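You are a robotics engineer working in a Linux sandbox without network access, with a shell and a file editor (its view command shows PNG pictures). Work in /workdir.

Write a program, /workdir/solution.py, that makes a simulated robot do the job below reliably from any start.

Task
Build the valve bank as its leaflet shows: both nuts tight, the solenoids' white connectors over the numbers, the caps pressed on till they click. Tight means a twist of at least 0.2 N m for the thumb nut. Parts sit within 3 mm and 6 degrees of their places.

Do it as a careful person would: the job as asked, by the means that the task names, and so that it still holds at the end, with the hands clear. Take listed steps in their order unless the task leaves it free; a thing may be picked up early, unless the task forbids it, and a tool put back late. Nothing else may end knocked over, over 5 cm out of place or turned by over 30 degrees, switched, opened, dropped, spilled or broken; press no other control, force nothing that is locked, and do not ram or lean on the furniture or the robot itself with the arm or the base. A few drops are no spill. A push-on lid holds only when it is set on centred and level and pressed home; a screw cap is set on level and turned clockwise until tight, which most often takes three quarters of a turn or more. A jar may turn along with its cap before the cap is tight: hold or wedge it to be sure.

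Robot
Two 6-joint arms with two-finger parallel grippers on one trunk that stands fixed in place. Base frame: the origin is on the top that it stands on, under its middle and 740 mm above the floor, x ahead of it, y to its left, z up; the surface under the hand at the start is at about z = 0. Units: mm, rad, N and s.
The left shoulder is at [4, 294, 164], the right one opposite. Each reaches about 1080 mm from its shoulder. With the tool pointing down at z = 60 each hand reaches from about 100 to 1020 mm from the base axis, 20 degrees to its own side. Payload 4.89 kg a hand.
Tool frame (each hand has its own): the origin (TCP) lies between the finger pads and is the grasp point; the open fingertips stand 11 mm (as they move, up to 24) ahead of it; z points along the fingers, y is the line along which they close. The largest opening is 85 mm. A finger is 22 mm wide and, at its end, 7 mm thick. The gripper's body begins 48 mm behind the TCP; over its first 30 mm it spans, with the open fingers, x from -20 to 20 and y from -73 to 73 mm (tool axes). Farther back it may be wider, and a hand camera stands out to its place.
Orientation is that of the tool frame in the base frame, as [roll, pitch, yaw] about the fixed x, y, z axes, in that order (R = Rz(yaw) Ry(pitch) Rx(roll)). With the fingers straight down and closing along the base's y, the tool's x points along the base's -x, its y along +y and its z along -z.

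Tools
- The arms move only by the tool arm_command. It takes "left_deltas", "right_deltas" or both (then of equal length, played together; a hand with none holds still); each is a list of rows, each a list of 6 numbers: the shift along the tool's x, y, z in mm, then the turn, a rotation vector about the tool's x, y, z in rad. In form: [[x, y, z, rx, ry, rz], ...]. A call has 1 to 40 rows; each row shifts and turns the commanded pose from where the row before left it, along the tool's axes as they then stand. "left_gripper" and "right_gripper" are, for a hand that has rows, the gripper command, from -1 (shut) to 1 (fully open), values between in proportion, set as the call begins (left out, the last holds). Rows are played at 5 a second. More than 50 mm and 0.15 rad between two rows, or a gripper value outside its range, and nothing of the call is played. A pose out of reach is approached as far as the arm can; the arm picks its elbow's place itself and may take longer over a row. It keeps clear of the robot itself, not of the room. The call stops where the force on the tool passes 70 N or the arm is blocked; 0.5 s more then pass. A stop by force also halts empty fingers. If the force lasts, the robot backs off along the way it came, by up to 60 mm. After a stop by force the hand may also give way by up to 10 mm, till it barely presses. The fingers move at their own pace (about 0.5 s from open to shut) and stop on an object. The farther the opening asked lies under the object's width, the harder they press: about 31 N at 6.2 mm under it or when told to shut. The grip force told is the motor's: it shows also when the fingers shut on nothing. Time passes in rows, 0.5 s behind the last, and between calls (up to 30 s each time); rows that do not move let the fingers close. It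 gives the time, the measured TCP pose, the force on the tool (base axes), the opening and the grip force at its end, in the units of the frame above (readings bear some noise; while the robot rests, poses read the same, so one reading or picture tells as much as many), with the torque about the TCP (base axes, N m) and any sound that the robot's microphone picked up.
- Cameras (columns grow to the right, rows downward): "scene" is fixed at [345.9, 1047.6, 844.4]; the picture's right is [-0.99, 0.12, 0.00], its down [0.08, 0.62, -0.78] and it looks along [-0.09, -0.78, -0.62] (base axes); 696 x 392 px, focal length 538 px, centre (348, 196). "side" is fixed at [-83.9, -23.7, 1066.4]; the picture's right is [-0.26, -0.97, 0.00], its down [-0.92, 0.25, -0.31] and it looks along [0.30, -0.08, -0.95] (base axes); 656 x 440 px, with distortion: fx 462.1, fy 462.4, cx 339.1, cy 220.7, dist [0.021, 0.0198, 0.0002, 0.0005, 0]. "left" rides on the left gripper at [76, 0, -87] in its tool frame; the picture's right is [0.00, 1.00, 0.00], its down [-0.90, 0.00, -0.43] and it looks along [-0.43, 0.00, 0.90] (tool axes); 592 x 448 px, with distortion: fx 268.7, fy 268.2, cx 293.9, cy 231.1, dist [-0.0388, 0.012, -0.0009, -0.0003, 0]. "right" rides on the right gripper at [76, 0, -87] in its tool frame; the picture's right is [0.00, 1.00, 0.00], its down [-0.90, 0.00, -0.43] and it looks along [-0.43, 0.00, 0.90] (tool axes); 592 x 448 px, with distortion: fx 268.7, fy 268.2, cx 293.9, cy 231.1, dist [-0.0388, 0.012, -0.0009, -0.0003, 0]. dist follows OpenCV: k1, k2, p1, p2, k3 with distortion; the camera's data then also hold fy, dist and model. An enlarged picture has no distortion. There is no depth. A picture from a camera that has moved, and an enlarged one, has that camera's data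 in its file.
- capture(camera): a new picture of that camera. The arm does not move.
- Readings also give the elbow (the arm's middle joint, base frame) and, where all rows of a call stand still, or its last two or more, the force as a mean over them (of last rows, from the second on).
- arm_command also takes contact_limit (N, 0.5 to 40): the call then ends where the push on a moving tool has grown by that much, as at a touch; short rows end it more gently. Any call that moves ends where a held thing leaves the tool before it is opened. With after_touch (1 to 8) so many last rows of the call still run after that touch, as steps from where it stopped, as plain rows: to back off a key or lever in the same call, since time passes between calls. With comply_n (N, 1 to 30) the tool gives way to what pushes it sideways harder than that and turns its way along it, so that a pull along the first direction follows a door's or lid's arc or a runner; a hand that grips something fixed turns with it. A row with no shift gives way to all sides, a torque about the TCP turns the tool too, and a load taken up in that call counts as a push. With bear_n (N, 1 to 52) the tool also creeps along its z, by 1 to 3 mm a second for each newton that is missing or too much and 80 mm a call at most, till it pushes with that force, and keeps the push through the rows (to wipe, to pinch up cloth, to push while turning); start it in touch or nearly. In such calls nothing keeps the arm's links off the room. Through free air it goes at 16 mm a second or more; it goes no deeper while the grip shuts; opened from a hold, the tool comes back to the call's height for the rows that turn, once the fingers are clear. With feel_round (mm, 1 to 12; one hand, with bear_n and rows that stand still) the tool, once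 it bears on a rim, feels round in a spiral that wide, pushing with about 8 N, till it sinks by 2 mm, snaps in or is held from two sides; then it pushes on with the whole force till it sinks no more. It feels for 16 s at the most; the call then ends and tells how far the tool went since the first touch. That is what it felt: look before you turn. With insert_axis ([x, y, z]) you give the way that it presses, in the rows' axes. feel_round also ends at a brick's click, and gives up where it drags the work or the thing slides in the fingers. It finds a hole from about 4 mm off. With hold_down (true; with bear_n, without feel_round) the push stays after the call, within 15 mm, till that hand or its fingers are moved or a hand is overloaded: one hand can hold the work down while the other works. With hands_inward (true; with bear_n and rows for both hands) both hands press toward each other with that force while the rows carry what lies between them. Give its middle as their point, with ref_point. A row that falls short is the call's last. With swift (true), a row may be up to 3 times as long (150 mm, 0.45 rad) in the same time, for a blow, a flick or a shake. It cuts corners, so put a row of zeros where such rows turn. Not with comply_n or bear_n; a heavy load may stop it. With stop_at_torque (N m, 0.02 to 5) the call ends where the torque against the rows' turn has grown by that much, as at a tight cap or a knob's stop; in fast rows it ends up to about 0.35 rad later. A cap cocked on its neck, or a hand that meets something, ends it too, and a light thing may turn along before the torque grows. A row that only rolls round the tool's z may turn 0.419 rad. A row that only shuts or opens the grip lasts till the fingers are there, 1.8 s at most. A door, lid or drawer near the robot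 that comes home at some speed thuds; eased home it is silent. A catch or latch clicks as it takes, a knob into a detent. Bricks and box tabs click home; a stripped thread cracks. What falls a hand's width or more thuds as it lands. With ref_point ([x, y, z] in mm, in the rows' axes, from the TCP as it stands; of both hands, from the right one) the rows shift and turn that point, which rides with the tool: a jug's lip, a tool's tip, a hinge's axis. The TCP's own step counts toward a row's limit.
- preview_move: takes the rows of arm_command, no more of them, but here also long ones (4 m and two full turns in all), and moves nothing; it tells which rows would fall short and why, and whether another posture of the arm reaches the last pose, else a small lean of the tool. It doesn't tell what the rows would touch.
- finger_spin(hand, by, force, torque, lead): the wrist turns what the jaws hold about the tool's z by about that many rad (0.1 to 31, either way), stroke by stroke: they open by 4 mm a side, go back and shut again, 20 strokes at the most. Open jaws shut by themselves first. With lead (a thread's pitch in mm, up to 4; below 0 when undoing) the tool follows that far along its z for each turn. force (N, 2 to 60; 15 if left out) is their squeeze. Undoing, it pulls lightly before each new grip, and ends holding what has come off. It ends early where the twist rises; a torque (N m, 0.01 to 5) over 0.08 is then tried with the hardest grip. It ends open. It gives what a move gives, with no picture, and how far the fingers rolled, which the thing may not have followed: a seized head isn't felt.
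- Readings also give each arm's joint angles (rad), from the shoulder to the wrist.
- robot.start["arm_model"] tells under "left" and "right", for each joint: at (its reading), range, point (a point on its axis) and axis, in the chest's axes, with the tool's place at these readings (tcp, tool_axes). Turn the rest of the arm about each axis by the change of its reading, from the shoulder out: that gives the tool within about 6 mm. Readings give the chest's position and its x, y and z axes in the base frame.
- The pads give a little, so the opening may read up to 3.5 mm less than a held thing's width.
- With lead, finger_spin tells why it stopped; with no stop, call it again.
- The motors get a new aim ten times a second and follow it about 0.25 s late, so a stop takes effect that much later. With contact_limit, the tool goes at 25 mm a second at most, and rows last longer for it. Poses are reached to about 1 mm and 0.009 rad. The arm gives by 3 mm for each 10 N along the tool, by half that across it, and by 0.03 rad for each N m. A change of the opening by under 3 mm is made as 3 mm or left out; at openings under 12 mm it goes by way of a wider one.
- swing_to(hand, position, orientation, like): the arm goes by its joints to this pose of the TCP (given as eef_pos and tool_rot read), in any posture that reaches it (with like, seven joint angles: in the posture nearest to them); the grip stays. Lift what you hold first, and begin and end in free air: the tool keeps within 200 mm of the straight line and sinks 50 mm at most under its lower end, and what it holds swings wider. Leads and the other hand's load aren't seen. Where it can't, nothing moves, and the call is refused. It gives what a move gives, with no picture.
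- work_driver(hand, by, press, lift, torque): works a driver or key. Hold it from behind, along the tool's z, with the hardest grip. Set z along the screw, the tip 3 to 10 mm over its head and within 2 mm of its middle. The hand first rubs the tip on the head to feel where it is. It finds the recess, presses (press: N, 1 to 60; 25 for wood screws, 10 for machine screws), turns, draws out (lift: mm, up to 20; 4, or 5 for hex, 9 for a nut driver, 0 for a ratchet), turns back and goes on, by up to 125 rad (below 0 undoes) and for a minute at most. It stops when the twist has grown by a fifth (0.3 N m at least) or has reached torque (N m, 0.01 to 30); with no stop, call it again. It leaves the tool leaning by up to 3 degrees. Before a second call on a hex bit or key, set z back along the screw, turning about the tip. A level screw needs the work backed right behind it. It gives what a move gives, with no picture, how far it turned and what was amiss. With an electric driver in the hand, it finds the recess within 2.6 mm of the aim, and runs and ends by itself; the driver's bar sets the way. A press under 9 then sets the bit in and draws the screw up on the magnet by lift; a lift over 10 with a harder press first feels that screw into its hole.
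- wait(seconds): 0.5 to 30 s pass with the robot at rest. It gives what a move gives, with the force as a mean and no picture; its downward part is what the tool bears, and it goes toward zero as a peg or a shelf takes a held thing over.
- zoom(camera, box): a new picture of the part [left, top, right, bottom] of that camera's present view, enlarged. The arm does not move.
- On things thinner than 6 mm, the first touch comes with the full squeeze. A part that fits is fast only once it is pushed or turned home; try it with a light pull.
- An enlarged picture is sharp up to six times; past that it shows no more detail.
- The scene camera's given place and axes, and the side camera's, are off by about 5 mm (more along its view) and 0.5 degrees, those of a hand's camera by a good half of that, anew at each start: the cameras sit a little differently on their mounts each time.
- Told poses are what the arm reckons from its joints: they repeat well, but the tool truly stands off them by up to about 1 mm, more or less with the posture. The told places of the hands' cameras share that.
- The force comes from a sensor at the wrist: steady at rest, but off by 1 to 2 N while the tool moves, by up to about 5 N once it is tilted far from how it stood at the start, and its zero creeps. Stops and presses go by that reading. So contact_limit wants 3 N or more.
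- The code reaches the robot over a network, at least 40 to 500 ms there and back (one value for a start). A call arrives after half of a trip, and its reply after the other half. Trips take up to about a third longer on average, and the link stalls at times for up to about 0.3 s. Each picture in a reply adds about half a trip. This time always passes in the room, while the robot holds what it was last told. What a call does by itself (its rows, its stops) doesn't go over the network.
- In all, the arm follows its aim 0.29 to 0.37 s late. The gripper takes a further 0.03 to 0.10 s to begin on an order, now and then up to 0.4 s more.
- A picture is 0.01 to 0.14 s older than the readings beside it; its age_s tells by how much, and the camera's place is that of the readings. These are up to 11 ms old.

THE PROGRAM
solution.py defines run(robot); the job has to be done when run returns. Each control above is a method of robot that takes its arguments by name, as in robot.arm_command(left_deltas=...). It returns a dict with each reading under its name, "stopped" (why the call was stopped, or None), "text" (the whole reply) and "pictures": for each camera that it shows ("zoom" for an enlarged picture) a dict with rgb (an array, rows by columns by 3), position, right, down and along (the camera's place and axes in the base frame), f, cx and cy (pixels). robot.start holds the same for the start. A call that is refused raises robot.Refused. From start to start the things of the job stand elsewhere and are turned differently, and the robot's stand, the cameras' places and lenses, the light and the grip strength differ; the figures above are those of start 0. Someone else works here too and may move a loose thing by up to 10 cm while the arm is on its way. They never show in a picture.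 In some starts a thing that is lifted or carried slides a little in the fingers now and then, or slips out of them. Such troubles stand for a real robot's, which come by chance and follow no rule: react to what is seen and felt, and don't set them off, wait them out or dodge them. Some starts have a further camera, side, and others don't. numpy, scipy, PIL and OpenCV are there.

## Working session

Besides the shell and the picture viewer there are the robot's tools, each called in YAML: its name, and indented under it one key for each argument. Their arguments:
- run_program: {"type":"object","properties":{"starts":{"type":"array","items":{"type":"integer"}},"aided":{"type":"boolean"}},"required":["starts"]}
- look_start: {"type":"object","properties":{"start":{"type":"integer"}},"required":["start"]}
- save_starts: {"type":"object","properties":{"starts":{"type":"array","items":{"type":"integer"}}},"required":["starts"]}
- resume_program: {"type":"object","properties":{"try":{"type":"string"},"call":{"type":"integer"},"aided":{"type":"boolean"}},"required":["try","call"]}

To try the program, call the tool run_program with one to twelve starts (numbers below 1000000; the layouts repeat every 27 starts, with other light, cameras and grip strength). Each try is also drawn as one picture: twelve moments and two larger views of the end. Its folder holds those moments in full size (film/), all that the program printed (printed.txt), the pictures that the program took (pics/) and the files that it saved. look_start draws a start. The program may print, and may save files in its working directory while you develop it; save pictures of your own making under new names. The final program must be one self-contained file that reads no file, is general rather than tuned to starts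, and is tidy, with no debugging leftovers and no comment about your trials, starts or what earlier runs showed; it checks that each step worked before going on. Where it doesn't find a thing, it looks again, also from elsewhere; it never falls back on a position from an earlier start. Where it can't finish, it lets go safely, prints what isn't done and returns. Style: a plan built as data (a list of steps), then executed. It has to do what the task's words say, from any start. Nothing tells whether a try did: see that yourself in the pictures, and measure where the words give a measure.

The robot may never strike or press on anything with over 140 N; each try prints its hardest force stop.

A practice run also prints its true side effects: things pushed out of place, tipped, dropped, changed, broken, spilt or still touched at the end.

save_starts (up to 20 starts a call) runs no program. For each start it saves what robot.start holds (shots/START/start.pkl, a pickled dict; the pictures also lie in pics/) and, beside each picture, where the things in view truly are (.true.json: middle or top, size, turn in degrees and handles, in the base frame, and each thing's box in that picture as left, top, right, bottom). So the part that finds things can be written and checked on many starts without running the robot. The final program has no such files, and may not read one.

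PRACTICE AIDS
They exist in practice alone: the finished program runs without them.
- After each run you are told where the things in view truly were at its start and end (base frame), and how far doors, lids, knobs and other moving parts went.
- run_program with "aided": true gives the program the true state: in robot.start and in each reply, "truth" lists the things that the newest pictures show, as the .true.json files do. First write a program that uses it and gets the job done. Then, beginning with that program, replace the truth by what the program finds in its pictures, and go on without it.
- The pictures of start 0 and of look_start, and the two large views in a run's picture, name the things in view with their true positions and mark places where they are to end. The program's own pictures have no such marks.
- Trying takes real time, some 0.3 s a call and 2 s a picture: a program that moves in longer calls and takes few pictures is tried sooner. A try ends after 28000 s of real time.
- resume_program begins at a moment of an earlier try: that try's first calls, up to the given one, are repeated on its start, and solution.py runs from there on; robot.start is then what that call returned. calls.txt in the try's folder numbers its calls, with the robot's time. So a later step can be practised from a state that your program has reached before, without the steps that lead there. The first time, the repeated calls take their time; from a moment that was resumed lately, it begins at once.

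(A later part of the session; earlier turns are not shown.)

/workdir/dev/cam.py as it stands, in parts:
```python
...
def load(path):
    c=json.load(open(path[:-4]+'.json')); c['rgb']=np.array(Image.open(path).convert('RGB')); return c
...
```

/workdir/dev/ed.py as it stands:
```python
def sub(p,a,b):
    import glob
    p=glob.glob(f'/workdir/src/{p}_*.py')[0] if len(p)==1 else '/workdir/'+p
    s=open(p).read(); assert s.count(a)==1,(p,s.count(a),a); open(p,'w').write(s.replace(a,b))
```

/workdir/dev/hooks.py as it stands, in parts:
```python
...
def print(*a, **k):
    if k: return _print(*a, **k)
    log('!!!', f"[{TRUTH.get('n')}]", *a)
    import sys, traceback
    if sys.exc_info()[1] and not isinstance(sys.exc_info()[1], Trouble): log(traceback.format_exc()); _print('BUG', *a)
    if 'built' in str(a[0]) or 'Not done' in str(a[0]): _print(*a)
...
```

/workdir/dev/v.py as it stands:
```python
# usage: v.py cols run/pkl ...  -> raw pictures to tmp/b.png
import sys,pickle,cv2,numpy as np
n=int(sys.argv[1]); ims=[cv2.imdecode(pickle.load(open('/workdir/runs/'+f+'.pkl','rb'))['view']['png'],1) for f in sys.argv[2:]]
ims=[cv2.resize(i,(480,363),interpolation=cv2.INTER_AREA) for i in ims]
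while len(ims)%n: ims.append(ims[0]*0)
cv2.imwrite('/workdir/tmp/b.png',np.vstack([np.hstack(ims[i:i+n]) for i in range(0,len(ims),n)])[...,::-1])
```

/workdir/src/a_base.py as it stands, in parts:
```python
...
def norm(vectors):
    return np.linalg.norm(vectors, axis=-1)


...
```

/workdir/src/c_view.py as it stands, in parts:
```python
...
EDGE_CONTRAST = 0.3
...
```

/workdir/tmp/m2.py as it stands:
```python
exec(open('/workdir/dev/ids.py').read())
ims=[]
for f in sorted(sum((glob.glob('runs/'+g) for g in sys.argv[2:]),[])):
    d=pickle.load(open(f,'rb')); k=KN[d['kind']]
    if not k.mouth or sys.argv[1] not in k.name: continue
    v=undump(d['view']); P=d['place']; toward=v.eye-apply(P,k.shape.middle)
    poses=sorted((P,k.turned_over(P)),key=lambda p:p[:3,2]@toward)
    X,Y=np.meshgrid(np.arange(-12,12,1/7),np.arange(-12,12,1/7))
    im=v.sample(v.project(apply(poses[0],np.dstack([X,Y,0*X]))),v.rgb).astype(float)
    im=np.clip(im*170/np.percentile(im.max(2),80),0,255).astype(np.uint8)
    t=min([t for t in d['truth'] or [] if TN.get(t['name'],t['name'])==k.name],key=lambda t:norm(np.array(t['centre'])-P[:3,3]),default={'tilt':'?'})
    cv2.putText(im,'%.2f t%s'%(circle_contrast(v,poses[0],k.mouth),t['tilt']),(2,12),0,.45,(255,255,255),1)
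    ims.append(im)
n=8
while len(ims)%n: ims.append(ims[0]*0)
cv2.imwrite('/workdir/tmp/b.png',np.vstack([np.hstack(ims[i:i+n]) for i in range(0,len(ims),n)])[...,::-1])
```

run_program:
  starts: [0,6,8,12,13,33]
  aided: true

```text
start 0: the program ran to its end; ended at 743 s after 403 calls; force stops 0; side effects: none; picture: runs/031_start0/film.png
truly, at the start (base frame, mm): valve cartridge middle [312.0, 61.0, 39.0], turned -15.0 degrees; valve cartridge middle [350.0, 248.0, 39.0], turned -160.0 degrees; valve cartridge middle [339.0, 133.0, 39.0], turned 61.0 degrees; clamp bar middle [200.0, 259.0, 18.0], turned -91.0 degrees; red solenoid middle [163.0, -322.0, 16.0], turned -3.0 degrees; black solenoid middle [326.0, -61.0, 16.0], turned -104.0 degrees; green solenoid middle [361.0, -431.0, 16.0], turned -128.0 degrees; thumb nut middle [47.0, -130.0, 9.0], turned -53.0 degrees; thumb nut middle [228.0, -246.0, 9.0], turned -14.0 degrees; solenoid cap middle [137.0, -264.0, 8.0], turned 153.0 degrees; solenoid cap middle [322.0, -118.0, 8.0], turned -91.0 degrees; solenoid cap middle [13.0, -76.0, 8.0], turned -72.0 degrees; valve bank leaflet middle [485.0, -53.0, 133.0], turned -92.0 degrees; stock carton middle [549.0, -370.0, 50.0], turned -89.0 degrees; stock carton middle [549.0, -550.0, 65.0], turned -90.0 degrees; stock carton middle [549.0, 264.0, 45.0], turned -91.0 degrees
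truly, at the end (base frame, mm): valve cartridge middle [315.0, 149.0, 11.0], turned 2.0 degrees; valve cartridge middle [350.0, 248.0, 39.0], turned -160.0 degrees; valve cartridge middle [339.0, 133.0, 39.0], turned 61.0 degrees; clamp bar middle [200.0, 259.0, 18.0], turned -91.0 degrees; red solenoid middle [163.0, -322.0, 16.0], turned -3.0 degrees; black solenoid middle [320.0, -331.0, 16.0], turned 180.0 degrees; green solenoid middle [321.0, 94.0, 23.0], turned -180.0 degrees; thumb nut middle [47.0, -130.0, 9.0], turned -53.0 degrees; thumb nut middle [323.0, -231.0, 13.0], turned -180.0 degrees; solenoid cap middle [137.0, -264.0, 8.0], turned 153.0 degrees; solenoid cap middle [320.0, -30.0, 8.0], turned -153.0 degrees; solenoid cap middle [13.0, -76.0, 8.0], turned -72.0 degrees
BUG flip failed min() iterable argument is empty

start 6: the program ran to its end; ended at 288 s after 179 calls; force stops 0; side effects: none; picture: runs/031_start6/film.png
truly, at the start (base frame, mm): valve cartridge middle [143.0, 107.0, 39.0], turned -56.0 degrees; valve cartridge middle [352.0, -15.0, 39.0], turned 54.0 degrees; valve cartridge middle [347.0, -119.0, 39.0], turned -23.0 degrees; clamp bar middle [216.0, 200.0, 18.0], turned -89.0 degrees; red solenoid middle [325.0, -265.0, 16.0], turned -114.0 degrees; black solenoid middle [148.0, -276.0, 16.0], turned 20.0 degrees; green solenoid middle [134.0, -66.0, 16.0], turned -71.0 degrees; thumb nut middle [285.0, -441.0, 9.0], turned 53.0 degrees; thumb nut middle [427.0, -389.0, 9.0], turned 23.0 degrees; solenoid cap middle [379.0, -536.0, 8.0], turned 39.0 degrees; solenoid cap middle [377.0, -207.0, 8.0], turned -36.0 degrees; stock carton middle [599.0, -420.0, 50.0], turned -89.0 degrees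; stock carton middle [599.0, -600.0, 65.0], turned -90.0 degrees; valve bank leaflet middle [519.0, -103.0, 133.0], turned -92.0 degrees; stock carton middle [599.0, 214.0, 45.0], turned -91.0 degrees; cartridge rack middle [327.0, 197.0, 10.0], turned -90.0 degrees
truly, at the end (base frame, mm): valve cartridge middle [143.0, 107.0, 39.0], turned -56.0 degrees; valve cartridge middle [350.0, -22.0, 39.0], turned 52.0 degrees; valve cartridge middle [347.0, -119.0, 39.0], turned -23.0 degrees; clamp bar middle [216.0, 200.0, 18.0], turned -89.0 degrees; red solenoid middle [397.0, 322.0, 23.0], turned 180.0 degrees; black solenoid middle [320.0, -353.0, 23.0], turned 180.0 degrees; green solenoid middle [134.0, -66.0, 16.0], turned -71.0 degrees; thumb nut middle [285.0, -441.0, 9.0], turned 53.0 degrees; thumb nut middle [372.0, 51.0, 12.0], turned 44.0 degrees; solenoid cap middle [379.0, -536.0, 8.0], turned 39.0 degrees; solenoid cap middle [176.0, -362.0, 8.0], turned -46.0 degrees; solenoid cap middle [288.0, -508.0, 9.0], turned -158.0 degrees
BUG flip failed ('other pose', array([[  -1.  ,   -0.05,    0.  ,  321.52],
       [   0.05,   -1.  ,   -0.  , -349.25],
       [   0.  ,   -0.  ,    1.  ,    0.  ],
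       [   0.  ,    0.  ,    0.  ,    1.  ]]), array([[  -1.,   -0.,    0.,  320.],
       [   0.,   -0.,    1., -370.],
       [   0.,    1.,    0.,   29.],
       [   0.,    0.,    0.,    1.]]))
BUG flip failed min() iterable argument is empty
BUG flip failed min() iterable argument is empty

start 8: the program ran to its end; ended at 424 s after 249 calls; force stops 0; side effects: none; picture: runs/031_start8/film.png
truly, at the start (base frame, mm): valve cartridge middle [222.0, 139.0, 45.0], turned -103.0 degrees; valve cartridge middle [94.0, 140.0, 39.0], turned -157.0 degrees; valve cartridge middle [113.0, 306.0, 39.0], turned -127.0 degrees; clamp bar middle [228.0, 310.0, 18.0], turned -89.0 degrees; red solenoid middle [134.0, -118.0, 16.0], turned 125.0 degrees; black solenoid middle [102.0, 6.0, 16.0], turned -95.0 degrees; green solenoid middle [403.0, -388.0, 16.0], turned 86.0 degrees; thumb nut middle [260.0, -275.0, 9.0], turned -152.0 degrees; thumb nut middle [255.0, -387.0, 9.0], turned -14.0 degrees; solenoid cap middle [164.0, 88.0, 8.0], turned 80.0 degrees; solenoid cap middle [267.0, -481.0, 8.0], turned 44.0 degrees; solenoid cap middle [91.0, -262.0, 8.0], turned 149.0 degrees; stock carton middle [599.0, 314.0, 45.0], turned -91.0 degrees; valve bank leaflet middle [504.0, -3.0, 133.0], turned -88.0 degrees; stock carton middle [599.0, -320.0, 50.0], turned -90.0 degrees; cartridge rack middle [327.0, 297.0, 10.0], turned -90.0 degrees
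truly, at the end (base frame, mm): valve cartridge middle [222.0, 139.0, 45.0], turned -103.0 degrees; valve cartridge middle [94.0, 140.0, 39.0], turned -157.0 degrees; valve cartridge middle [113.0, 306.0, 39.0], turned -127.0 degrees; clamp bar middle [228.0, 310.0, 18.0], turned -89.0 degrees; red solenoid middle [271.0, -230.0, 16.0], turned 90.0 degrees; black solenoid middle [102.0, 6.0, 16.0], turned -95.0 degrees; green solenoid middle [403.0, -388.0, 16.0], turned 86.0 degrees; thumb nut middle [304.0, -350.0, 9.0], turned -151.0 degrees; thumb nut middle [255.0, -387.0, 9.0], turned -14.0 degrees; solenoid cap middle [345.0, -305.0, 9.0], turned -180.0 degrees; solenoid cap middle [267.0, -481.0, 8.0], turned 44.0 degrees; solenoid cap middle [91.0, -262.0, 8.0], turned 149.0 degrees
BUG flip failed ('other pose', array([[  0.1 ,   1.  ,  -0.  , 107.83],
       [  1.  ,  -0.1 ,  -0.  ,   5.96],
       [ -0.  ,  -0.  ,  -1.  ,  32.  ],
       [  0.  ,   0.  ,   0.  ,   1.  ]]), array([[ -0.1 ,   1.  ,   0.  , 107.46],
       [ -1.  ,  -0.1 ,   0.  ,   5.  ],
       [  0.  ,  -0.  ,   1.  ,   0.  ],
       [  0.  ,   0.  ,   0.  ,   1.  ]]))
BUG flip failed min() iterable argument is empty

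start 12: the program ran to its end; ended at 232 s after 135 calls; force stops 0; side effects: none; picture: runs/031_start12/film.png
truly, at the start (base frame, mm): valve cartridge middle [326.0, 106.0, 39.0], turned 9.0 degrees; valve cartridge middle [363.0, 302.0, 39.0], turned -50.0 degrees; valve cartridge middle [14.0, 234.0, 39.0], turned -98.0 degrees; clamp bar middle [202.0, 336.0, 18.0], turned -89.0 degrees; red solenoid middle [101.0, -15.0, 16.0], turned 90.0 degrees; black solenoid middle [113.0, 75.0, 16.0], turned -75.0 degrees; green solenoid middle [355.0, -260.0, 16.0], turned -141.0 degrees; thumb nut middle [300.0, -39.0, 9.0], turned -74.0 degrees; thumb nut middle [260.0, -369.0, 9.0], turned 64.0 degrees; solenoid cap middle [94.0, -269.0, 8.0], turned 104.0 degrees; solenoid cap middle [131.0, -313.0, 8.0], turned 128.0 degrees; solenoid cap middle [206.0, -252.0, 8.0], turned 162.0 degrees; valve bank leaflet middle [485.0, 43.0, 133.0], turned -91.0 degrees; stock carton middle [549.0, -270.0, 50.0], turned -90.0 degrees; stock carton middle [549.0, 364.0, 45.0], turned -91.0 degrees; cartridge rack middle [326.0, 310.0, 10.0], turned -84.0 degrees
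truly, at the end (base frame, mm): valve cartridge middle [326.0, 106.0, 39.0], turned 9.0 degrees; valve cartridge middle [363.0, 302.0, 39.0], turned -50.0 degrees; valve cartridge middle [14.0, 234.0, 39.0], turned -98.0 degrees; clamp bar middle [202.0, 336.0, 18.0], turned -89.0 degrees; red solenoid middle [101.0, -15.0, 16.0], turned 90.0 degrees; black solenoid middle [270.0, -176.0, 23.0], turned 180.0 degrees; green solenoid middle [271.0, -277.0, 23.0], turned 45.0 degrees; thumb nut middle [300.0, -39.0, 9.0], turned -74.0 degrees; thumb nut middle [260.0, -369.0, 9.0], turned 64.0 degrees; solenoid cap middle [94.0, -269.0, 8.0], turned 104.0 degrees; solenoid cap middle [131.0, -313.0, 8.0], turned 128.0 degrees; solenoid cap middle [320.0, -100.0, 9.0], turned 0.0 degrees
BUG flip failed min() iterable argument is empty
BUG flip failed min() iterable argument is empty
BUG flip failed min() iterable argument is empty
BUG flip failed min() iterable argument is empty

start 13: the program crashed; ended at 289 s after 170 calls; force stops 0; side effects: vb coil red is still touched; picture: runs/031_start13/film.png
truly, at the start (base frame, mm): valve cartridge middle [413.0, 422.0, 39.0], turned -24.0 degrees; valve cartridge middle [388.0, 22.0, 39.0], turned -160.0 degrees; valve cartridge middle [426.0, 278.0, 39.0], turned 78.0 degrees; clamp bar middle [189.0, 221.0, 18.0], turned -119.0 degrees; red solenoid middle [267.0, -381.0, 16.0], turned -111.0 degrees; black solenoid middle [311.0, -303.0, 16.0], turned 160.0 degrees; green solenoid middle [314.0, -190.0, 16.0], turned -121.0 degrees; thumb nut middle [90.0, -244.0, 9.0], turned 54.0 degrees; thumb nut middle [303.0, -458.0, 9.0], turned -148.0 degrees; solenoid cap middle [433.0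, -287.0, 8.0], turned -52.0 degrees; solenoid cap middle [339.0, 34.0, 8.0], turned -29.0 degrees; solenoid cap middle [163.0, -229.0, 8.0], turned -174.0 degrees; stock carton middle [599.0, 314.0, 45.0], turned -91.0 degrees; stock carton middle [599.0, -320.0, 50.0], turned -90.0 degrees; stock carton middle [599.0, 494.0, 60.0], turned -90.0 degrees; valve bank leaflet middle [528.0, -3.0, 133.0], turned -90.0 degrees
truly, at the end (base frame, mm): valve cartridge middle [413.0, 422.0, 39.0], turned -24.0 degrees; valve cartridge middle [388.0, 22.0, 39.0], turned -160.0 degrees; valve cartridge middle [426.0, 278.0, 39.0], turned 78.0 degrees; clamp bar middle [189.0, 221.0, 18.0], turned -119.0 degrees; red solenoid middle [145.0, -217.0, 125.0], turned 11.0 degrees; black solenoid middle [370.0, -403.0, 23.0], turned 0.0 degrees; green solenoid middle [314.0, -190.0, 16.0], turned -121.0 degrees; thumb nut middle [339.0, -304.0, 12.0], turned 178.0 degrees; thumb nut middle [303.0, -458.0, 9.0], turned -148.0 degrees; solenoid cap middle [433.0, -287.0, 8.0], turned -52.0 degrees; solenoid cap middle [145.0, -79.0, 9.0], turned 179.0 degrees; solenoid cap middle [163.0, -229.0, 8.0], turned -174.0 degrees; valve bank leaflet middle [528.0, -3.0, 133.0], turned -90.0 degrees
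BUG flip failed min() iterable argument is empty
BUG flip failed min() iterable argument is empty
BUG flip failed min() iterable argument is empty
Traceback (most recent call last):
  File "solution.py", line 2220, in flip_run
    part = relay_to(bench, part, [UPENDED])
  File "solution.py", line 2209, in relay_to
    take(bench, move._replace(part=seen, place=place)); lift(bench); set_down(bench)
                                                                     ~~~~~~~~^^^^^^^
  File "solution.py", line 1831, in set_down
    raise Impasse(f'there is no room to set the {hold.kind.name} down')
<run_path>.Impasse: there is no room to set the red solenoid down

During handling of the above exception, another exception occurred:

Traceback (most recent call last):
  File "solution.py", line 2233, in run
    try: flip_run(Spy(robot))
         ~~~~~~~~^^^^^^^^^^^^
  File "solution.py", line 2230, in flip_run
    print('flip failed', e); recover(bench)
                             ~~~~~~~^^^^^^^
  File "solution.py", line 1855, in recover
    set_down(bench)
    ~~~~~~~~^^^^^^^
  File "solution.py", line 1831, in set_down
    raise Impasse(f'there is no room to set the {hold.kind.name} down')
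<run_path>.Impasse: there is no room to set the red solenoid down

start 33: the program ran to its end; ended at 293 s after 176 calls; force stops 0; side effects: none; picture: runs/031_start33/film.png
truly, at the start (base frame, mm): valve cartridge middle [143.0, 107.0, 39.0], turned -56.0 degrees; valve cartridge middle [352.0, -15.0, 39.0], turned 54.0 degrees; valve cartridge middle [347.0, -119.0, 39.0], turned -23.0 degrees; clamp bar middle [216.0, 200.0, 18.0], turned -89.0 degrees; red solenoid middle [325.0, -265.0, 16.0], turned -114.0 degrees; black solenoid middle [148.0, -276.0, 16.0], turned 20.0 degrees; green solenoid middle [134.0, -66.0, 16.0], turned -71.0 degrees; thumb nut middle [285.0, -441.0, 9.0], turned 53.0 degrees; thumb nut middle [427.0, -389.0, 9.0], turned 23.0 degrees; solenoid cap middle [379.0, -536.0, 8.0], turned 39.0 degrees; solenoid cap middle [176.0, -362.0, 8.0], turned -46.0 degrees; solenoid cap middle [377.0, -207.0, 8.0], turned -36.0 degrees; valve bank leaflet middle [519.0, -103.0, 133.0], turned -92.0 degrees; stock carton middle [599.0, 214.0, 45.0], turned -91.0 degrees; stock carton middle [599.0, -600.0, 65.0], turned -90.0 degrees; cartridge rack middle [327.0, 197.0, 10.0], turned -90.0 degrees
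truly, at the end (base frame, mm): valve cartridge middle [144.0, 107.0, 39.0], turned -56.0 degrees; valve cartridge middle [352.0, -15.0, 39.0], turned 54.0 degrees; valve cartridge middle [347.0, -119.0, 39.0], turned -23.0 degrees; clamp bar middle [216.0, 200.0, 18.0], turned -89.0 degrees; red solenoid middle [296.0, -529.0, 23.0], turned 0.0 degrees; black solenoid middle [371.0, -455.0, 23.0], turned -180.0 degrees; green solenoid middle [134.0, -66.0, 16.0], turned -71.0 degrees; thumb nut middle [285.0, -441.0, 9.0], turned 53.0 degrees; thumb nut middle [143.0, 21.0, 13.0], turned 0.0 degrees; solenoid cap middle [379.0, -536.0, 8.0], turned 39.0 degrees; solenoid cap middle [176.0, -362.0, 8.0], turned -46.0 degrees; solenoid cap middle [370.0, 47.0, 9.0], turned 45.0 degrees
BUG flip failed min() iterable argument is empty
BUG flip failed min() iterable argument is empty
BUG flip failed min() iterable argument is empty
```

```bash
cd /workdir; for s in 0 6 8; do echo "#### $s"; grep -v -E "^\s+(File|\^|~|[a-z]+ = |raise|assert|take|move)|Traceback|^$|ValueError" runs/031_start$s/log.txt | awk '$1>150 || /!!!/' | grep -v -E "TOUCH|gripped" | cut -c1-190; done
```

```text
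#### 0
  152 [68] near015 right black solenoid w 30 lean 0.70 relay [332.2 -63.    0. ] fit [0. 0.] s 0.84 dz -0.0 true [-0.4  0.6 -0. ] -104.0 0
  217 === lying black solenoid
  236 id 17 black [ 318. -335.] -> ('black solenoid', array([ 318.9, -331.8,   23. ]), 90, -180, 1.27)
  238 [91] mouth018 black solenoid facing 0.76 contrast 0.55 true [ 0.1 -0.2 -0. ] 0.0 90
  245 [93] near019 right black solenoid w 30 lean 0.52 relay [ 318.7 -348.5   17. ] fit [-0.3 -0.7] s 0.83 dz -0.0 true [ 0.3  0.5 -0. ] 0.0 90
  289 === upended black solenoid
  302 id 21 black [ 318. -218.] -> ('black solenoid', array([ 321.1, -207. ,   16. ]), 0, 180, 1.26)
  305 [113] mouth022 black solenoid facing 0.94 contrast 1.31 true [-0.1 -0.  -0. ] 0.0 180
  313 id 23 black [ 324. -214.] -> ('black solenoid', array([ 320.6, -207.1,   16. ]), 0, -180, 1.33)
  316 [118] mouth024 black solenoid facing 0.94 contrast 1.31 true [ 0.4  0.1 -0. ] 0.0 180
  326 id 25 black [ 318. -211.] -> ('black solenoid', array([ 320.9, -207.9,   16. ]), 0, -180, 1.24)
  329 [123] mouth026 black solenoid facing 0.94 contrast 1.74 true [ 0.1  0.9 -0. ] 0.0 180
  338 id 27 brass [351. 254.] -> ('cartridge', array([350.7, 251.1,  37.9]), 0, 0, 1.4)
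  341 id 28 brass [340. 137.] -> ('cartridge', array([339.9, 135.1,  37.9]), 0, 0, 1.59)
  344 id 29 black [ 322. -214.] -> ('black solenoid', array([ 321.7, -207.1,   16. ]), 0, -180, 1.56)
  360 id 30 black [ 321. -219.] -> ('black solenoid', array([ 320.8, -207. ,   16. ]), 0, 180, 1.37)
  363 [135] mouth031 black solenoid facing 0.95 contrast 1.43 true [ 0.2  0.  -0. ] 0.0 180
  363 [135]    replan [ 320.82 -207.     16.  ] [ 321.74 -207.07   16.  ] tcp [ 321.3 -213.   142.8] F [-0.4, 0.2, 0.9] Tz 0.02 w 39.6 g 0.0 q5 1.82
  376 id 32 black [ 321. -241.] -> ('black solenoid', array([ 321.1, -207.7,   16. ]), 0, 180, 1.35)
  380 [141] mouth033 black solenoid facing 0.55 contrast 0.76 true [-0.1  0.7 -0. ] 0.0 180
  386 [143] near034 right black solenoid w 30 lean 0.70 relay [ 320.9 -211.6   32. ] fit [-0.2  2. ] s 0.85 dz -0.0 true [ 0.  -1.4 -0. ] 0.0 180
  462 id 36 brass [374. 254.] -> ('cartridge', array([356.3, 248.9,  37.9]), 0, 0, 1.17)
  469 id 37 brass [360. 132.] -> ('cartridge', array([344.6, 132.3,  37.9]), 0, 0, 1.08)
  473 id 38 black [114. 144.] -> ('black solenoid', array([121.3, 143.8,  23. ]), 90, 89, 1.42)
  475 [171] mouth039 black solenoid facing 0.58 contrast 0.16 true [-0.3  0.2 -0. ] 90.0 90
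  483 [173] near040 left black solenoid w 30 lean 0.87 relay [136.9 143.8  17. ] fit [-0.4  0.1] s 0.73 dz -0.0 true [ 0.1  0.1 -0. ] 90.0 90
  501 !!! [180] black solenoid onto station 2: the left arm finds no clear route
  505 !!! [180] black solenoid onto station 2: the left arm finds no clear route
  509 !!! [180] black solenoid onto station 2: the left arm finds no clear route
  583 id 42 black [ 328. -199.] -> ('black solenoid', array([ 319.8, -206.9,   16. ]), 0, -45, 1.37)
  585 [195] mouth043 black solenoid facing 0.95 contrast 0.17 true [ 0.2 -0.1 -0. ] -45.0 0
  590 [197] near044 left black solenoid w 30 lean 0.00  [ 324.2 -202.3    0. ] fit [0.2 0.4] s 0.84 dz -0.0 true [-0.  -0.5 -0. ] -45.0 0
  636 === DONE righted black solenoid True
  657 id 46 brass [ 321. -116.] -> ('cap', array([ 321.6, -118.3,    7.5]), 0, 0, 1.21)
  659 [219] mouth047 cap facing 0.83 contrast 0.12 true [0.4 0.3 0.5] -91.0 0
  667 [221] near048 right cap w 19 lean 0.87 relay [ 321.6 -118.5    0. ] fit [-0.1 -0.2] s 1.00 dz 0.0 true [0.4 0.5 0.5] -91.0 0
  710 === lying cap
  720 id 50 brass [331. 201.] -> None
  723 id 51 brass [331. 202.] -> None
  725 id 52 brass [ 322. -207.] -> ('cap', array([ 321.6, -204.8,    9.5]), 90, 91, 1.26)
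  727 [244] mouth053 cap facing 0.76 contrast 1.40 true [ 0.4  0.8 -0.5] 1.0 90
  732 [246] near054 right cap w 19 lean 0.52 relay [ 321.9 -212.5    9.5] fit [ 0.2 -0.2] s 0.80 dz -0.0 true [ 0.2  1.  -0.5] 1.0 90
  776 === upended cap
  788 id 56 brass [ 296. -256.] -> ('cap', array([ 296. , -256.8,    7.5]), 180, 180, 1.32)
  791 [266] mouth057 cap facing 0.94 contrast 2.27 true [-0.  -1.2  0.5] -73.0 180
  799 id 58 brass [ 295. -258.] -> ('cap', array([ 295.5, -257.6,    7.5]), 180, 180, 1.31)
  802 [271] mouth059 cap facing 0.94 contrast 2.31 true [ 0.5 -0.4  0.5] -73.0 180
  811 id 60 brass [ 296. -258.] -> ('cap', array([ 295.6, -257.6,    7.5]), 180, 180, 1.31)
  813 [276] mouth061 cap facing 0.94 contrast 1.95 true [ 0.4 -0.4  0.5] -73.0 180
  822 id 62 brass [352. 254.] -> ('cartridge', array([351.6, 251.7,  37.9]), 0, 0, 1.36)
  825 id 63 brass [341. 137.] -> ('cartridge', array([340.5, 135.7,  37.9]), 0, 0, 1.58)
  827 id 64 brass [ 297. -257.] -> ('cap', array([ 297. , -256.8,    7.5]), 180, 180, 1.29)
  840 id 65 brass [ 296. -257.] -> ('cap', array([ 295.7, -258.9,    7.5]), 180, 180, 1.3)
  842 [288] mouth066 cap facing 0.82 contrast 2.28 true [0.3 0.9 0.5] -73.0 180
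  851 [290] near067 right cap w 19 lean 0.87 relay [ 295.4 -258.1   15. ] fit [-0.3  0.8] s 0.98 dz 0.0 true [0.6 0.1 0.5] -73.0 180
  910 id 69 brass [355. 236.] -> None
  914 id 70 brass [358. 278.] -> None
  918 id 71 brass [ 322. -157.] -> ('cap', array([ 321.9, -154.7,    9.5]), 90, -91, 1.18)
  921 [314] mouth072 cap facing 0.76 contrast 0.12 true [-0.9 -0.3 -0.5] 179.0 90
  927 [316] near073 right cap w 19 lean 0.52 relay [ 321.4 -147.9    9.5] fit [-0.6 -0.7] s 1.00 dz -0.0 true [-0.3  0.4 -0.5] 179.0 90
  989 id 75 brass [ 320. -231.] -> ('cap', array([ 320. , -230.4,    7.5]), 0, 0, 1.24)
  991 [335] mouth076 cap facing 0.94 contrast 0.09 true [1.  0.4 0.5] -123.0 0
  997 [337] near077 right cap w 19 lean 0.00  [ 320.4 -231.2    0. ] fit [ 0.4 -0.8] s 1.00 dz -0.0 true [0.6 1.2 0.5] -123.0 0
 1034 === DONE righted cap True
 1047 id 79 brass [ 229. -245.] -> ('thumb nut', array([ 229. , -245.3,    9. ]), 0, 0, 1.42)
 1057 [358] near080 right thumb nut w 25 lean 0.52 relay [ 228.9 -245.8    0. ] fit [-0.1 -0.5] s 0.74 dz 0.0 true [-0.9 -0.2 -0. ] -14.0 0
 1116 === lying thumb nut
 1116 !!! [372] flip failed min() iterable argument is empty
 1145 id 82 green [ 381. -451.] -> ('green solenoid', array([ 360.7, -431.2,   16. ]), 0, -128, 1.12)
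 1151 [383] mouth083 green solenoid facing 0.55 contrast 0.16 true [ 0.3  0.2 -0. ] -128.0 0
 1159 [385] near084 left green solenoid w 30 lean 0.70 relay [ 366.1 -435.     0. ] fit [ 0.7 -0. ] s 0.86 dz -0.0 true [-0.4  0.3 -0. ] -128.0 0
 1177 !!! [390] flip failed the left arm finds no clear route
#### 6
  172 === lying black solenoid
  181 id 17 brass [348.  45.] -> None
  185 id 18 black [ 320. -339.] -> ('black solenoid', array([ 321.8, -343.3,   16. ]), 0, 177, 0.79)
  189 [90] mouth019 black solenoid facing 0.55 contrast 0.06 true [-1.8 -9.7  7. ] 180.0 90
  189 !!! [90] flip failed ('other pose', array([[  -1.  ,   -0.05,    0.  ,  321.52],
       [   0.05,   -1.  ,   -0.  , -349.25],
       [   0.  ,   -0.  ,    1.  ,    0.  ],
       [   0.  ,    0.  ,    0.  ,    1.  ]]), array([[  -1.,   -0.,    0.,  320.],
       [   0.,   -0.,    1., -370.],
       [   0.,    1.,    0.,   29.],
       [   0.,    0.,    0.,    1.]]))
AssertionError: ('other pose', array([[  -1.  ,   -0.05,    0.  ,  321.52],
       [   0.05,   -1.  ,   -0.  , -349.25],
       [   0.  ,   -0.  ,    1.  ,    0.  ],
       [   0.  ,    0.  ,    0.  ,    1.  ]]), array([[  -1.,   -0.,    0.,  320.],
       [   0.,   -0.,    1., -370.],
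       [   0.,    1.,    0.,   29.],
       [   0.,    0.,    0.,    1.]]))
  197 id 20 brass [136. 126.] -> ('cartridge', array([142.1, 112.4,  37.9]), 0, 0, 0.72)
  202 id 21 brass [354.  18.] -> None
  206 id 22 brass [355.  34.] -> None
  210 id 23 brass [ 376. -214.] -> ('cap', array([ 376.2, -208.3,    7.5]), 0, 0, 1.13)
  212 [100] mouth024 cap facing 0.55 contrast 0.05 true [0.8 1.3 0.5] -36.0 0
  219 [102] near025 right cap w 19 lean 0.70 relay [ 376.5 -207.1    0. ] fit [0.3 1.1] s 0.69 dz -0.0 true [0.5 0.1 0.5] -36.0 0
  252 === lying cap
  252 !!! [116] flip failed min() iterable argument is empty
  263 id 27 brass [155.  66.] -> None
  266 id 28 brass [346.  58.] -> None
  271 id 29 brass [ 424. -393.] -> ('thumb nut', array([ 426.7, -389.3,    9. ]), 0, 0, 1.17)
  278 [126] near030 right thumb nut w 25 lean 0.70 relay [ 427.1 -388.6    0. ] fit [0.5 0.7] s 0.73 dz 0.0 true [-0.1 -0.4 -0. ] 23.0 0
  313 === lying thumb nut
  314 !!! [140] flip failed min() iterable argument is empty
  336 id 32 brass [ 287. -504.] -> ('cap', array([ 288.1, -508. ,    9.5]), 90, 113, 1.15)
  341 id 33 red [ 348. -275.] -> ('red solenoid', array([ 324.2, -265.2,   16. ]), 0, -114, 1.37)
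  344 [151] mouth034 red solenoid facing 0.67 contrast 0.08 true [ 0.8  0.2 -0. ] -114.0 0
  350 [153] near035 left red solenoid w 30 lean 0.52 relay [ 330.1 -267.7    0. ] fit [ 0.4 -0.1] s 0.91 dz -0.0 true [ 0.4  0.2 -0. ] -114.0 0
  384 !!! [164] flip failed something is in the way where the red solenoid was to stand
#### 8
  151 id 13 black [103.   6.] -> ('black solenoid', array([101.9,   6.5,  16. ]), 0, -96, 1.11)
  155 [67] mouth014 black solenoid facing 0.65 contrast 0.92 true [ 0.1 -0.5 -0. ] -95.0 0
  155 !!! [67] flip failed ('other pose', array([[  0.1 ,   1.  ,  -0.  , 107.83],
       [  1.  ,  -0.1 ,  -0.  ,   5.96],
       [ -0.  ,  -0.  ,  -1.  ,  32.  ],
       [  0.  ,   0.  ,   0.  ,   1.  ]]), array([[ -0.1 ,   1.  ,   0.  , 107.46],
       [ -1.  ,  -0.1 ,   0.  ,   5.  ],
       [  0.  ,  -0.  ,   1.  ,   0.  ],
       [  0.  ,   0.  ,   0.  ,   1.  ]]))
AssertionError: ('other pose', array([[  0.1 ,   1.  ,  -0.  , 107.83],
       [  1.  ,  -0.1 ,  -0.  ,   5.96],
       [ -0.  ,  -0.  ,  -1.  ,  32.  ],
       [  0.  ,   0.  ,   0.  ,   1.  ]]), array([[ -0.1 ,   1.  ,   0.  , 107.46],
       [ -1.  ,  -0.1 ,   0.  ,   5.  ],
       [  0.  ,  -0.  ,   1.  ,   0.  ],
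       [  0.  ,   0.  ,   0.  ,   1.  ]]))
  170 id 15 brass [160.  91.] -> ('cap', array([162.9,  88.1,   7.5]), 0, 0, 1.2)
  172 [74] mouth016 cap facing 0.67 contrast 0.06 true [ 1.1 -0.1  0.5] 80.0 0
  179 [76] near017 right cap w 19 lean 0.52 relay [163.  88.   0.] fit [ 0.1 -0.1] s 0.81 dz -0.0 true [1.  0.  0.5] 80.0 0
  223 === lying cap
  224 !!! [90] flip failed min() iterable argument is empty
  231 id 19 brass [ 260. -275.] -> ('thumb nut', array([ 259.8, -275.1,    9. ]), 0, 0, 1.49)
  242 [97] near020 right thumb nut w 25 lean 0.87 relay [ 259.8 -275.1    0. ] fit [0. 0.] s 0.00 dz 0.0 true [ 44.2 -74.9  -0. ] -151.0 0
  242 !!! [97] flip failed the thumb nut is no longer where it was seen
  253 id 21 brass [ 301. -348.] -> ('thumb nut', array([ 304.2, -353.7,    9. ]), 0, 0, 0.9)
  257 id 22 red [ 123. -125.] -> ('red solenoid', array([ 134.1, -118.1,   16. ]), 0, 125, 1.39)
  259 [105] mouth023 red solenoid facing 0.93 contrast 0.10 true [-0.1  0.1 -0. ] 125.0 0
  264 [107] near024 right red solenoid w 30 lean 0.70 relay [ 128.9 -121.5    0. ] fit [-0.2  0.1] s 0.83 dz -0.0 true [ 0.2  0.1 -0. ] 125.0 0
  308 === lying red solenoid
  327 id 26 red [ 168. -179.] -> ('red solenoid', array([ 169.2, -180.2,   23. ]), 90, 45, 1.36)
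  330 [130] mouth027 red solenoid facing 0.76 contrast 1.29 true [ 0.8  1.2 -0. ] -135.0 90
  335 [132] near028 right red solenoid w 30 lean 0.52 relay [ 157.8 -168.4   17. ] fit [-0.1  0.5] s 0.87 dz -0.0 true [ 0.9  0.7 -0. ] -135.0 90
  385 === upended red solenoid
  399 id 30 red [ 342. -140.] -> ('red solenoid', array([ 344.1, -128.6,   16. ]), 0, 180, 1.37)
  401 [151] mouth031 red solenoid facing 0.94 contrast 1.11 true [ 0.9 -0.4 -0. ] 0.0 180
  410 id 32 red [ 348. -135.] -> ('red solenoid', array([ 344.1, -129.2,   16. ]), 0, 180, 1.3)
  414 [156] mouth033 red solenoid facing 0.94 contrast 1.38 true [ 0.9  0.2 -0. ] 0.0 180
  422 id 34 red [ 342. -132.] -> ('red solenoid', array([ 344.6, -129.3,   16. ]), 0, -180, 1.29)
  425 [161] mouth035 red solenoid facing 0.94 contrast 1.59 true [ 0.4  0.3 -0. ] 0.0 180
  435 id 36 brass [113. 311.] -> ('cartridge', array([114.5, 309.8,  37.9]), 0, 0, 1.64)
  438 id 37 brass [221. 143.] -> ('cartridge', array([222.5, 140.4,  43.9]), 0, 0, 1.73)
  442 id 38 red [ 344. -139.] -> ('red solenoid', array([ 342.8, -129. ,   16. ]), 0, 180, 1.43)
  456 id 39 red [ 344. -141.] -> ('red solenoid', array([ 343.9, -128.8,   16. ]), 0, 180, 1.37)
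  459 [173] mouth040 red solenoid facing 0.95 contrast 1.26 true [ 1.1 -0.2 -0. ] 0.0 180
  459 [173]    replan [ 343.86 -128.81   16.  ] [ 342.78 -129.     16.  ] tcp [ 342.4 -135.3  144. ] F [0.0, 0.2, 0.3] Tz 0.0 w 40.3 g 0.0 q5 2.02
  473 id 41 red [ 345. -162.] -> ('red solenoid', array([ 344.3, -128.2,   16. ]), 0, 180, 1.35)
  476 [179] mouth042 red solenoid facing 0.55 contrast 0.91 true [ 0.7 -0.8 -0. ] 0.0 180
  482 [181] near043 right red solenoid w 30 lean 0.70 relay [ 343.6 -133.4   32. ] fit [-0.7  0.8] s 0.89 dz -0.0 true [ 1.4 -1.6 -0. ] 0.0 180
  537 id 45 brass [ 88. 370.] -> None
  553 id 46 red [345. -50.] -> ('red solenoid', array([344.7, -54. ,  23. ]), 90, 179, 1.28)
  556 [207] mouth047 red solenoid facing 0.85 contrast 0.10 true [ 0.3 -0.  -0. ] 180.0 90
  562 [209] near048 right red solenoid w 30 lean 0.70 relay [345.3 -38.7  17. ] fit [ 0.3 -0.7] s 0.91 dz -0.0 true [ 0.   0.7 -0. ] 180.0 90
  630 id 50 red [ 145. -190.] -> ('red solenoid', array([ 145.7, -177.9,   16. ]), 0, -180, 1.37)
  632 [232] mouth051 red solenoid facing 0.95 contrast 0.11 true [-0.7 -0.1 -0. ] -180.0 0
  639 [234] near052 left red solenoid w 30 lean 0.00  [ 145.9 -185.1    0. ] fit [ 0.2 -1.2] s 0.87 dz -0.0 true [-0.8  1.1 -0. ] -180.0 0
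  676 === DONE righted red solenoid True
```

```bash
cd /workdir; python3 tmp/m2.py '' '031_*/mouth*.pkl'
```

```text
(no output)
```

View /workdir/tmp/b.png

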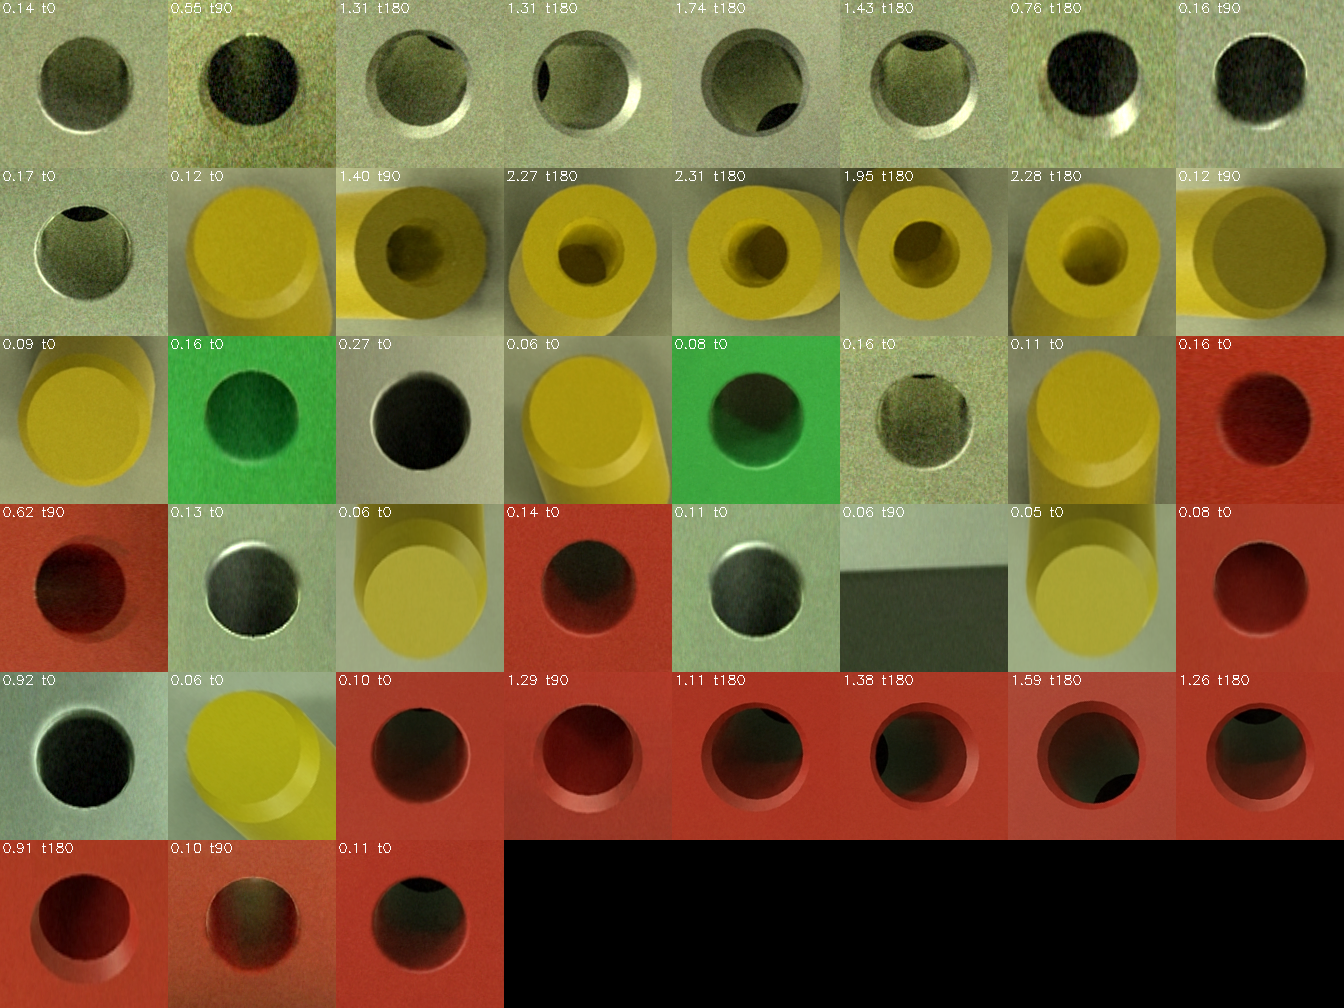

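```bash
cd /workdir; python3 - <<'E'
import sys; sys.path.insert(0,'dev')
from ed import sub
sub('i',"< 0.5 * norm(toward)","< 0.72 * norm(toward)")
sub('i',"part.kind.mouth) > EDGE_CONTRAST","part.kind.mouth) > 0.5")
import pickle,glob,re
last=None
for f in sorted(glob.glob('runs/031_start0/*.pkl'),key=lambda f:f[-7:]):
    d=pickle.load(open(f,'rb'))
    T=[(t['centre'],t['tilt']) for t in d['truth'] or [] if t['name']=='valve cartridge' and t['centre'][0]<330]
    if T and T!=last: print(f[-14:],T); last=T
E
grep -E "^ +(1[01][0-9][0-9]) " runs/031_start0/log.txt | cut -c1-170 | tail -12; python3 dev/v.py 3 031_start6/id018 030_start17/id058 031_start0/id050; tail -12 runs/031_start13/log.txt | cut -c1-200
```

```text
art0/id000.pkl [([312.0, 61.0, 39.0], 0)]
 1047 id 79 brass [ 229. -245.] -> ('thumb nut', array([ 229. , -245.3,    9. ]), 0, 0, 1.42)
 1057 [358] near080 right thumb nut w 25 lean 0.52 relay [ 228.9 -245.8    0. ] fit [-0.1 -0.5] s 0.74 dz 0.0 true [-0.9 -0.2 -0. ] -14.0 0
 1067 [363] gripped081 w 25.2 g 30.9 fit [ 0.3 -0.1] s 0.75 off [ 0.1  0.3 -0.2] slide [ 0.4 -0.5] -0.2 s 0.77 true [-0.7 -0.2  0. ] -14.0 0
 1110   [370] stopped in row 6 (right hand): TOUCH 
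 1116 === lying thumb nut
 1116 !!! [372] flip failed min() iterable argument is empty
 1116 Traceback (most recent call last):
 1145 id 82 green [ 381. -451.] -> ('green solenoid', array([ 360.7, -431.2,   16. ]), 0, -128, 1.12)
 1151 [383] mouth083 green solenoid facing 0.55 contrast 0.16 true [ 0.3  0.2 -0. ] -128.0 0
 1159 [385] near084 left green solenoid w 30 lean 0.70 relay [ 366.1 -435.     0. ] fit [ 0.7 -0. ] s 0.86 dz -0.0 true [-0.4  0.3 -0. ] -128.0 0
 1167 [389] gripped085 w 29.9 g 30.7 fit [ 1.4 -1.1] s 0.93 off [-1.8 -0.   0.8] slide [ 0.6 -0.9] 0.5 s 0.94 true [-2.1  1.1  0. ] -128.0 0
 1177 !!! [390] flip failed the left arm finds no clear route
  336 id 24 red [ 268. -394.] -> ('red solenoid', array([ 266.7, -380.3,   16. ]), 0, -111, 1.25)
  339 [135] mouth025 red solenoid facing 0.53 contrast 0.16 true [ 0.3 -0.7 -0. ] -111.0 0
  345 [137] near026 right red solenoid w 46 lean 0.70 relay [ 272.8 -382.4    0. ] fit [ 0.4 -0.1] s 0.89 dz -0.0 true [-0.2 -0.6 -0. ] -111.0 0
  353 [141] gripped027 w 45.9 g 43.1 fit [0.7 0.2] s 0.95 off [0.5 0.4 0.8] slide [-0.4  0.5] -0.1 s 0.96 true [-0.8 -0.5 -0. ] -110.0 0
  386   [147] stopped in row 5 (right hand): TOUCH 
  390 === lying red solenoid
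  414 id 28 brass [382.  14.] -> ('cartridge', array([388.4,  23. ,  37.9]), 0, 0, 0.77)
  421 id 29 red [ 139. -147.] -> ('red solenoid', array([ 144.9, -154.1,   15. ]), 90, 133, 1.23)
  426 [161] mouth030 red solenoid facing 0.75 contrast 0.62 true [ 0.1  0.1 -0. ] -180.0 90
  433 [163] near031 left red solenoid w 46 lean 0.52 relay [ 139.3 -169.4   15. ] fit [0.4 0.7] s 0.91 dz -0.0 true [-0.2 -0.7 -0. ] -180.0 90
  445 [169] gripped032 w 45.9 g 43.9 fit [0.  0.4] s 0.94 off [-0.1 -0.   0.4] slide [-0.2  0.3] 0.3 s 0.94 true [-0.4 -1.1 -0. ] 2.0 90
  449 !!! [170] flip failed there is no room to set the red solenoid down
```

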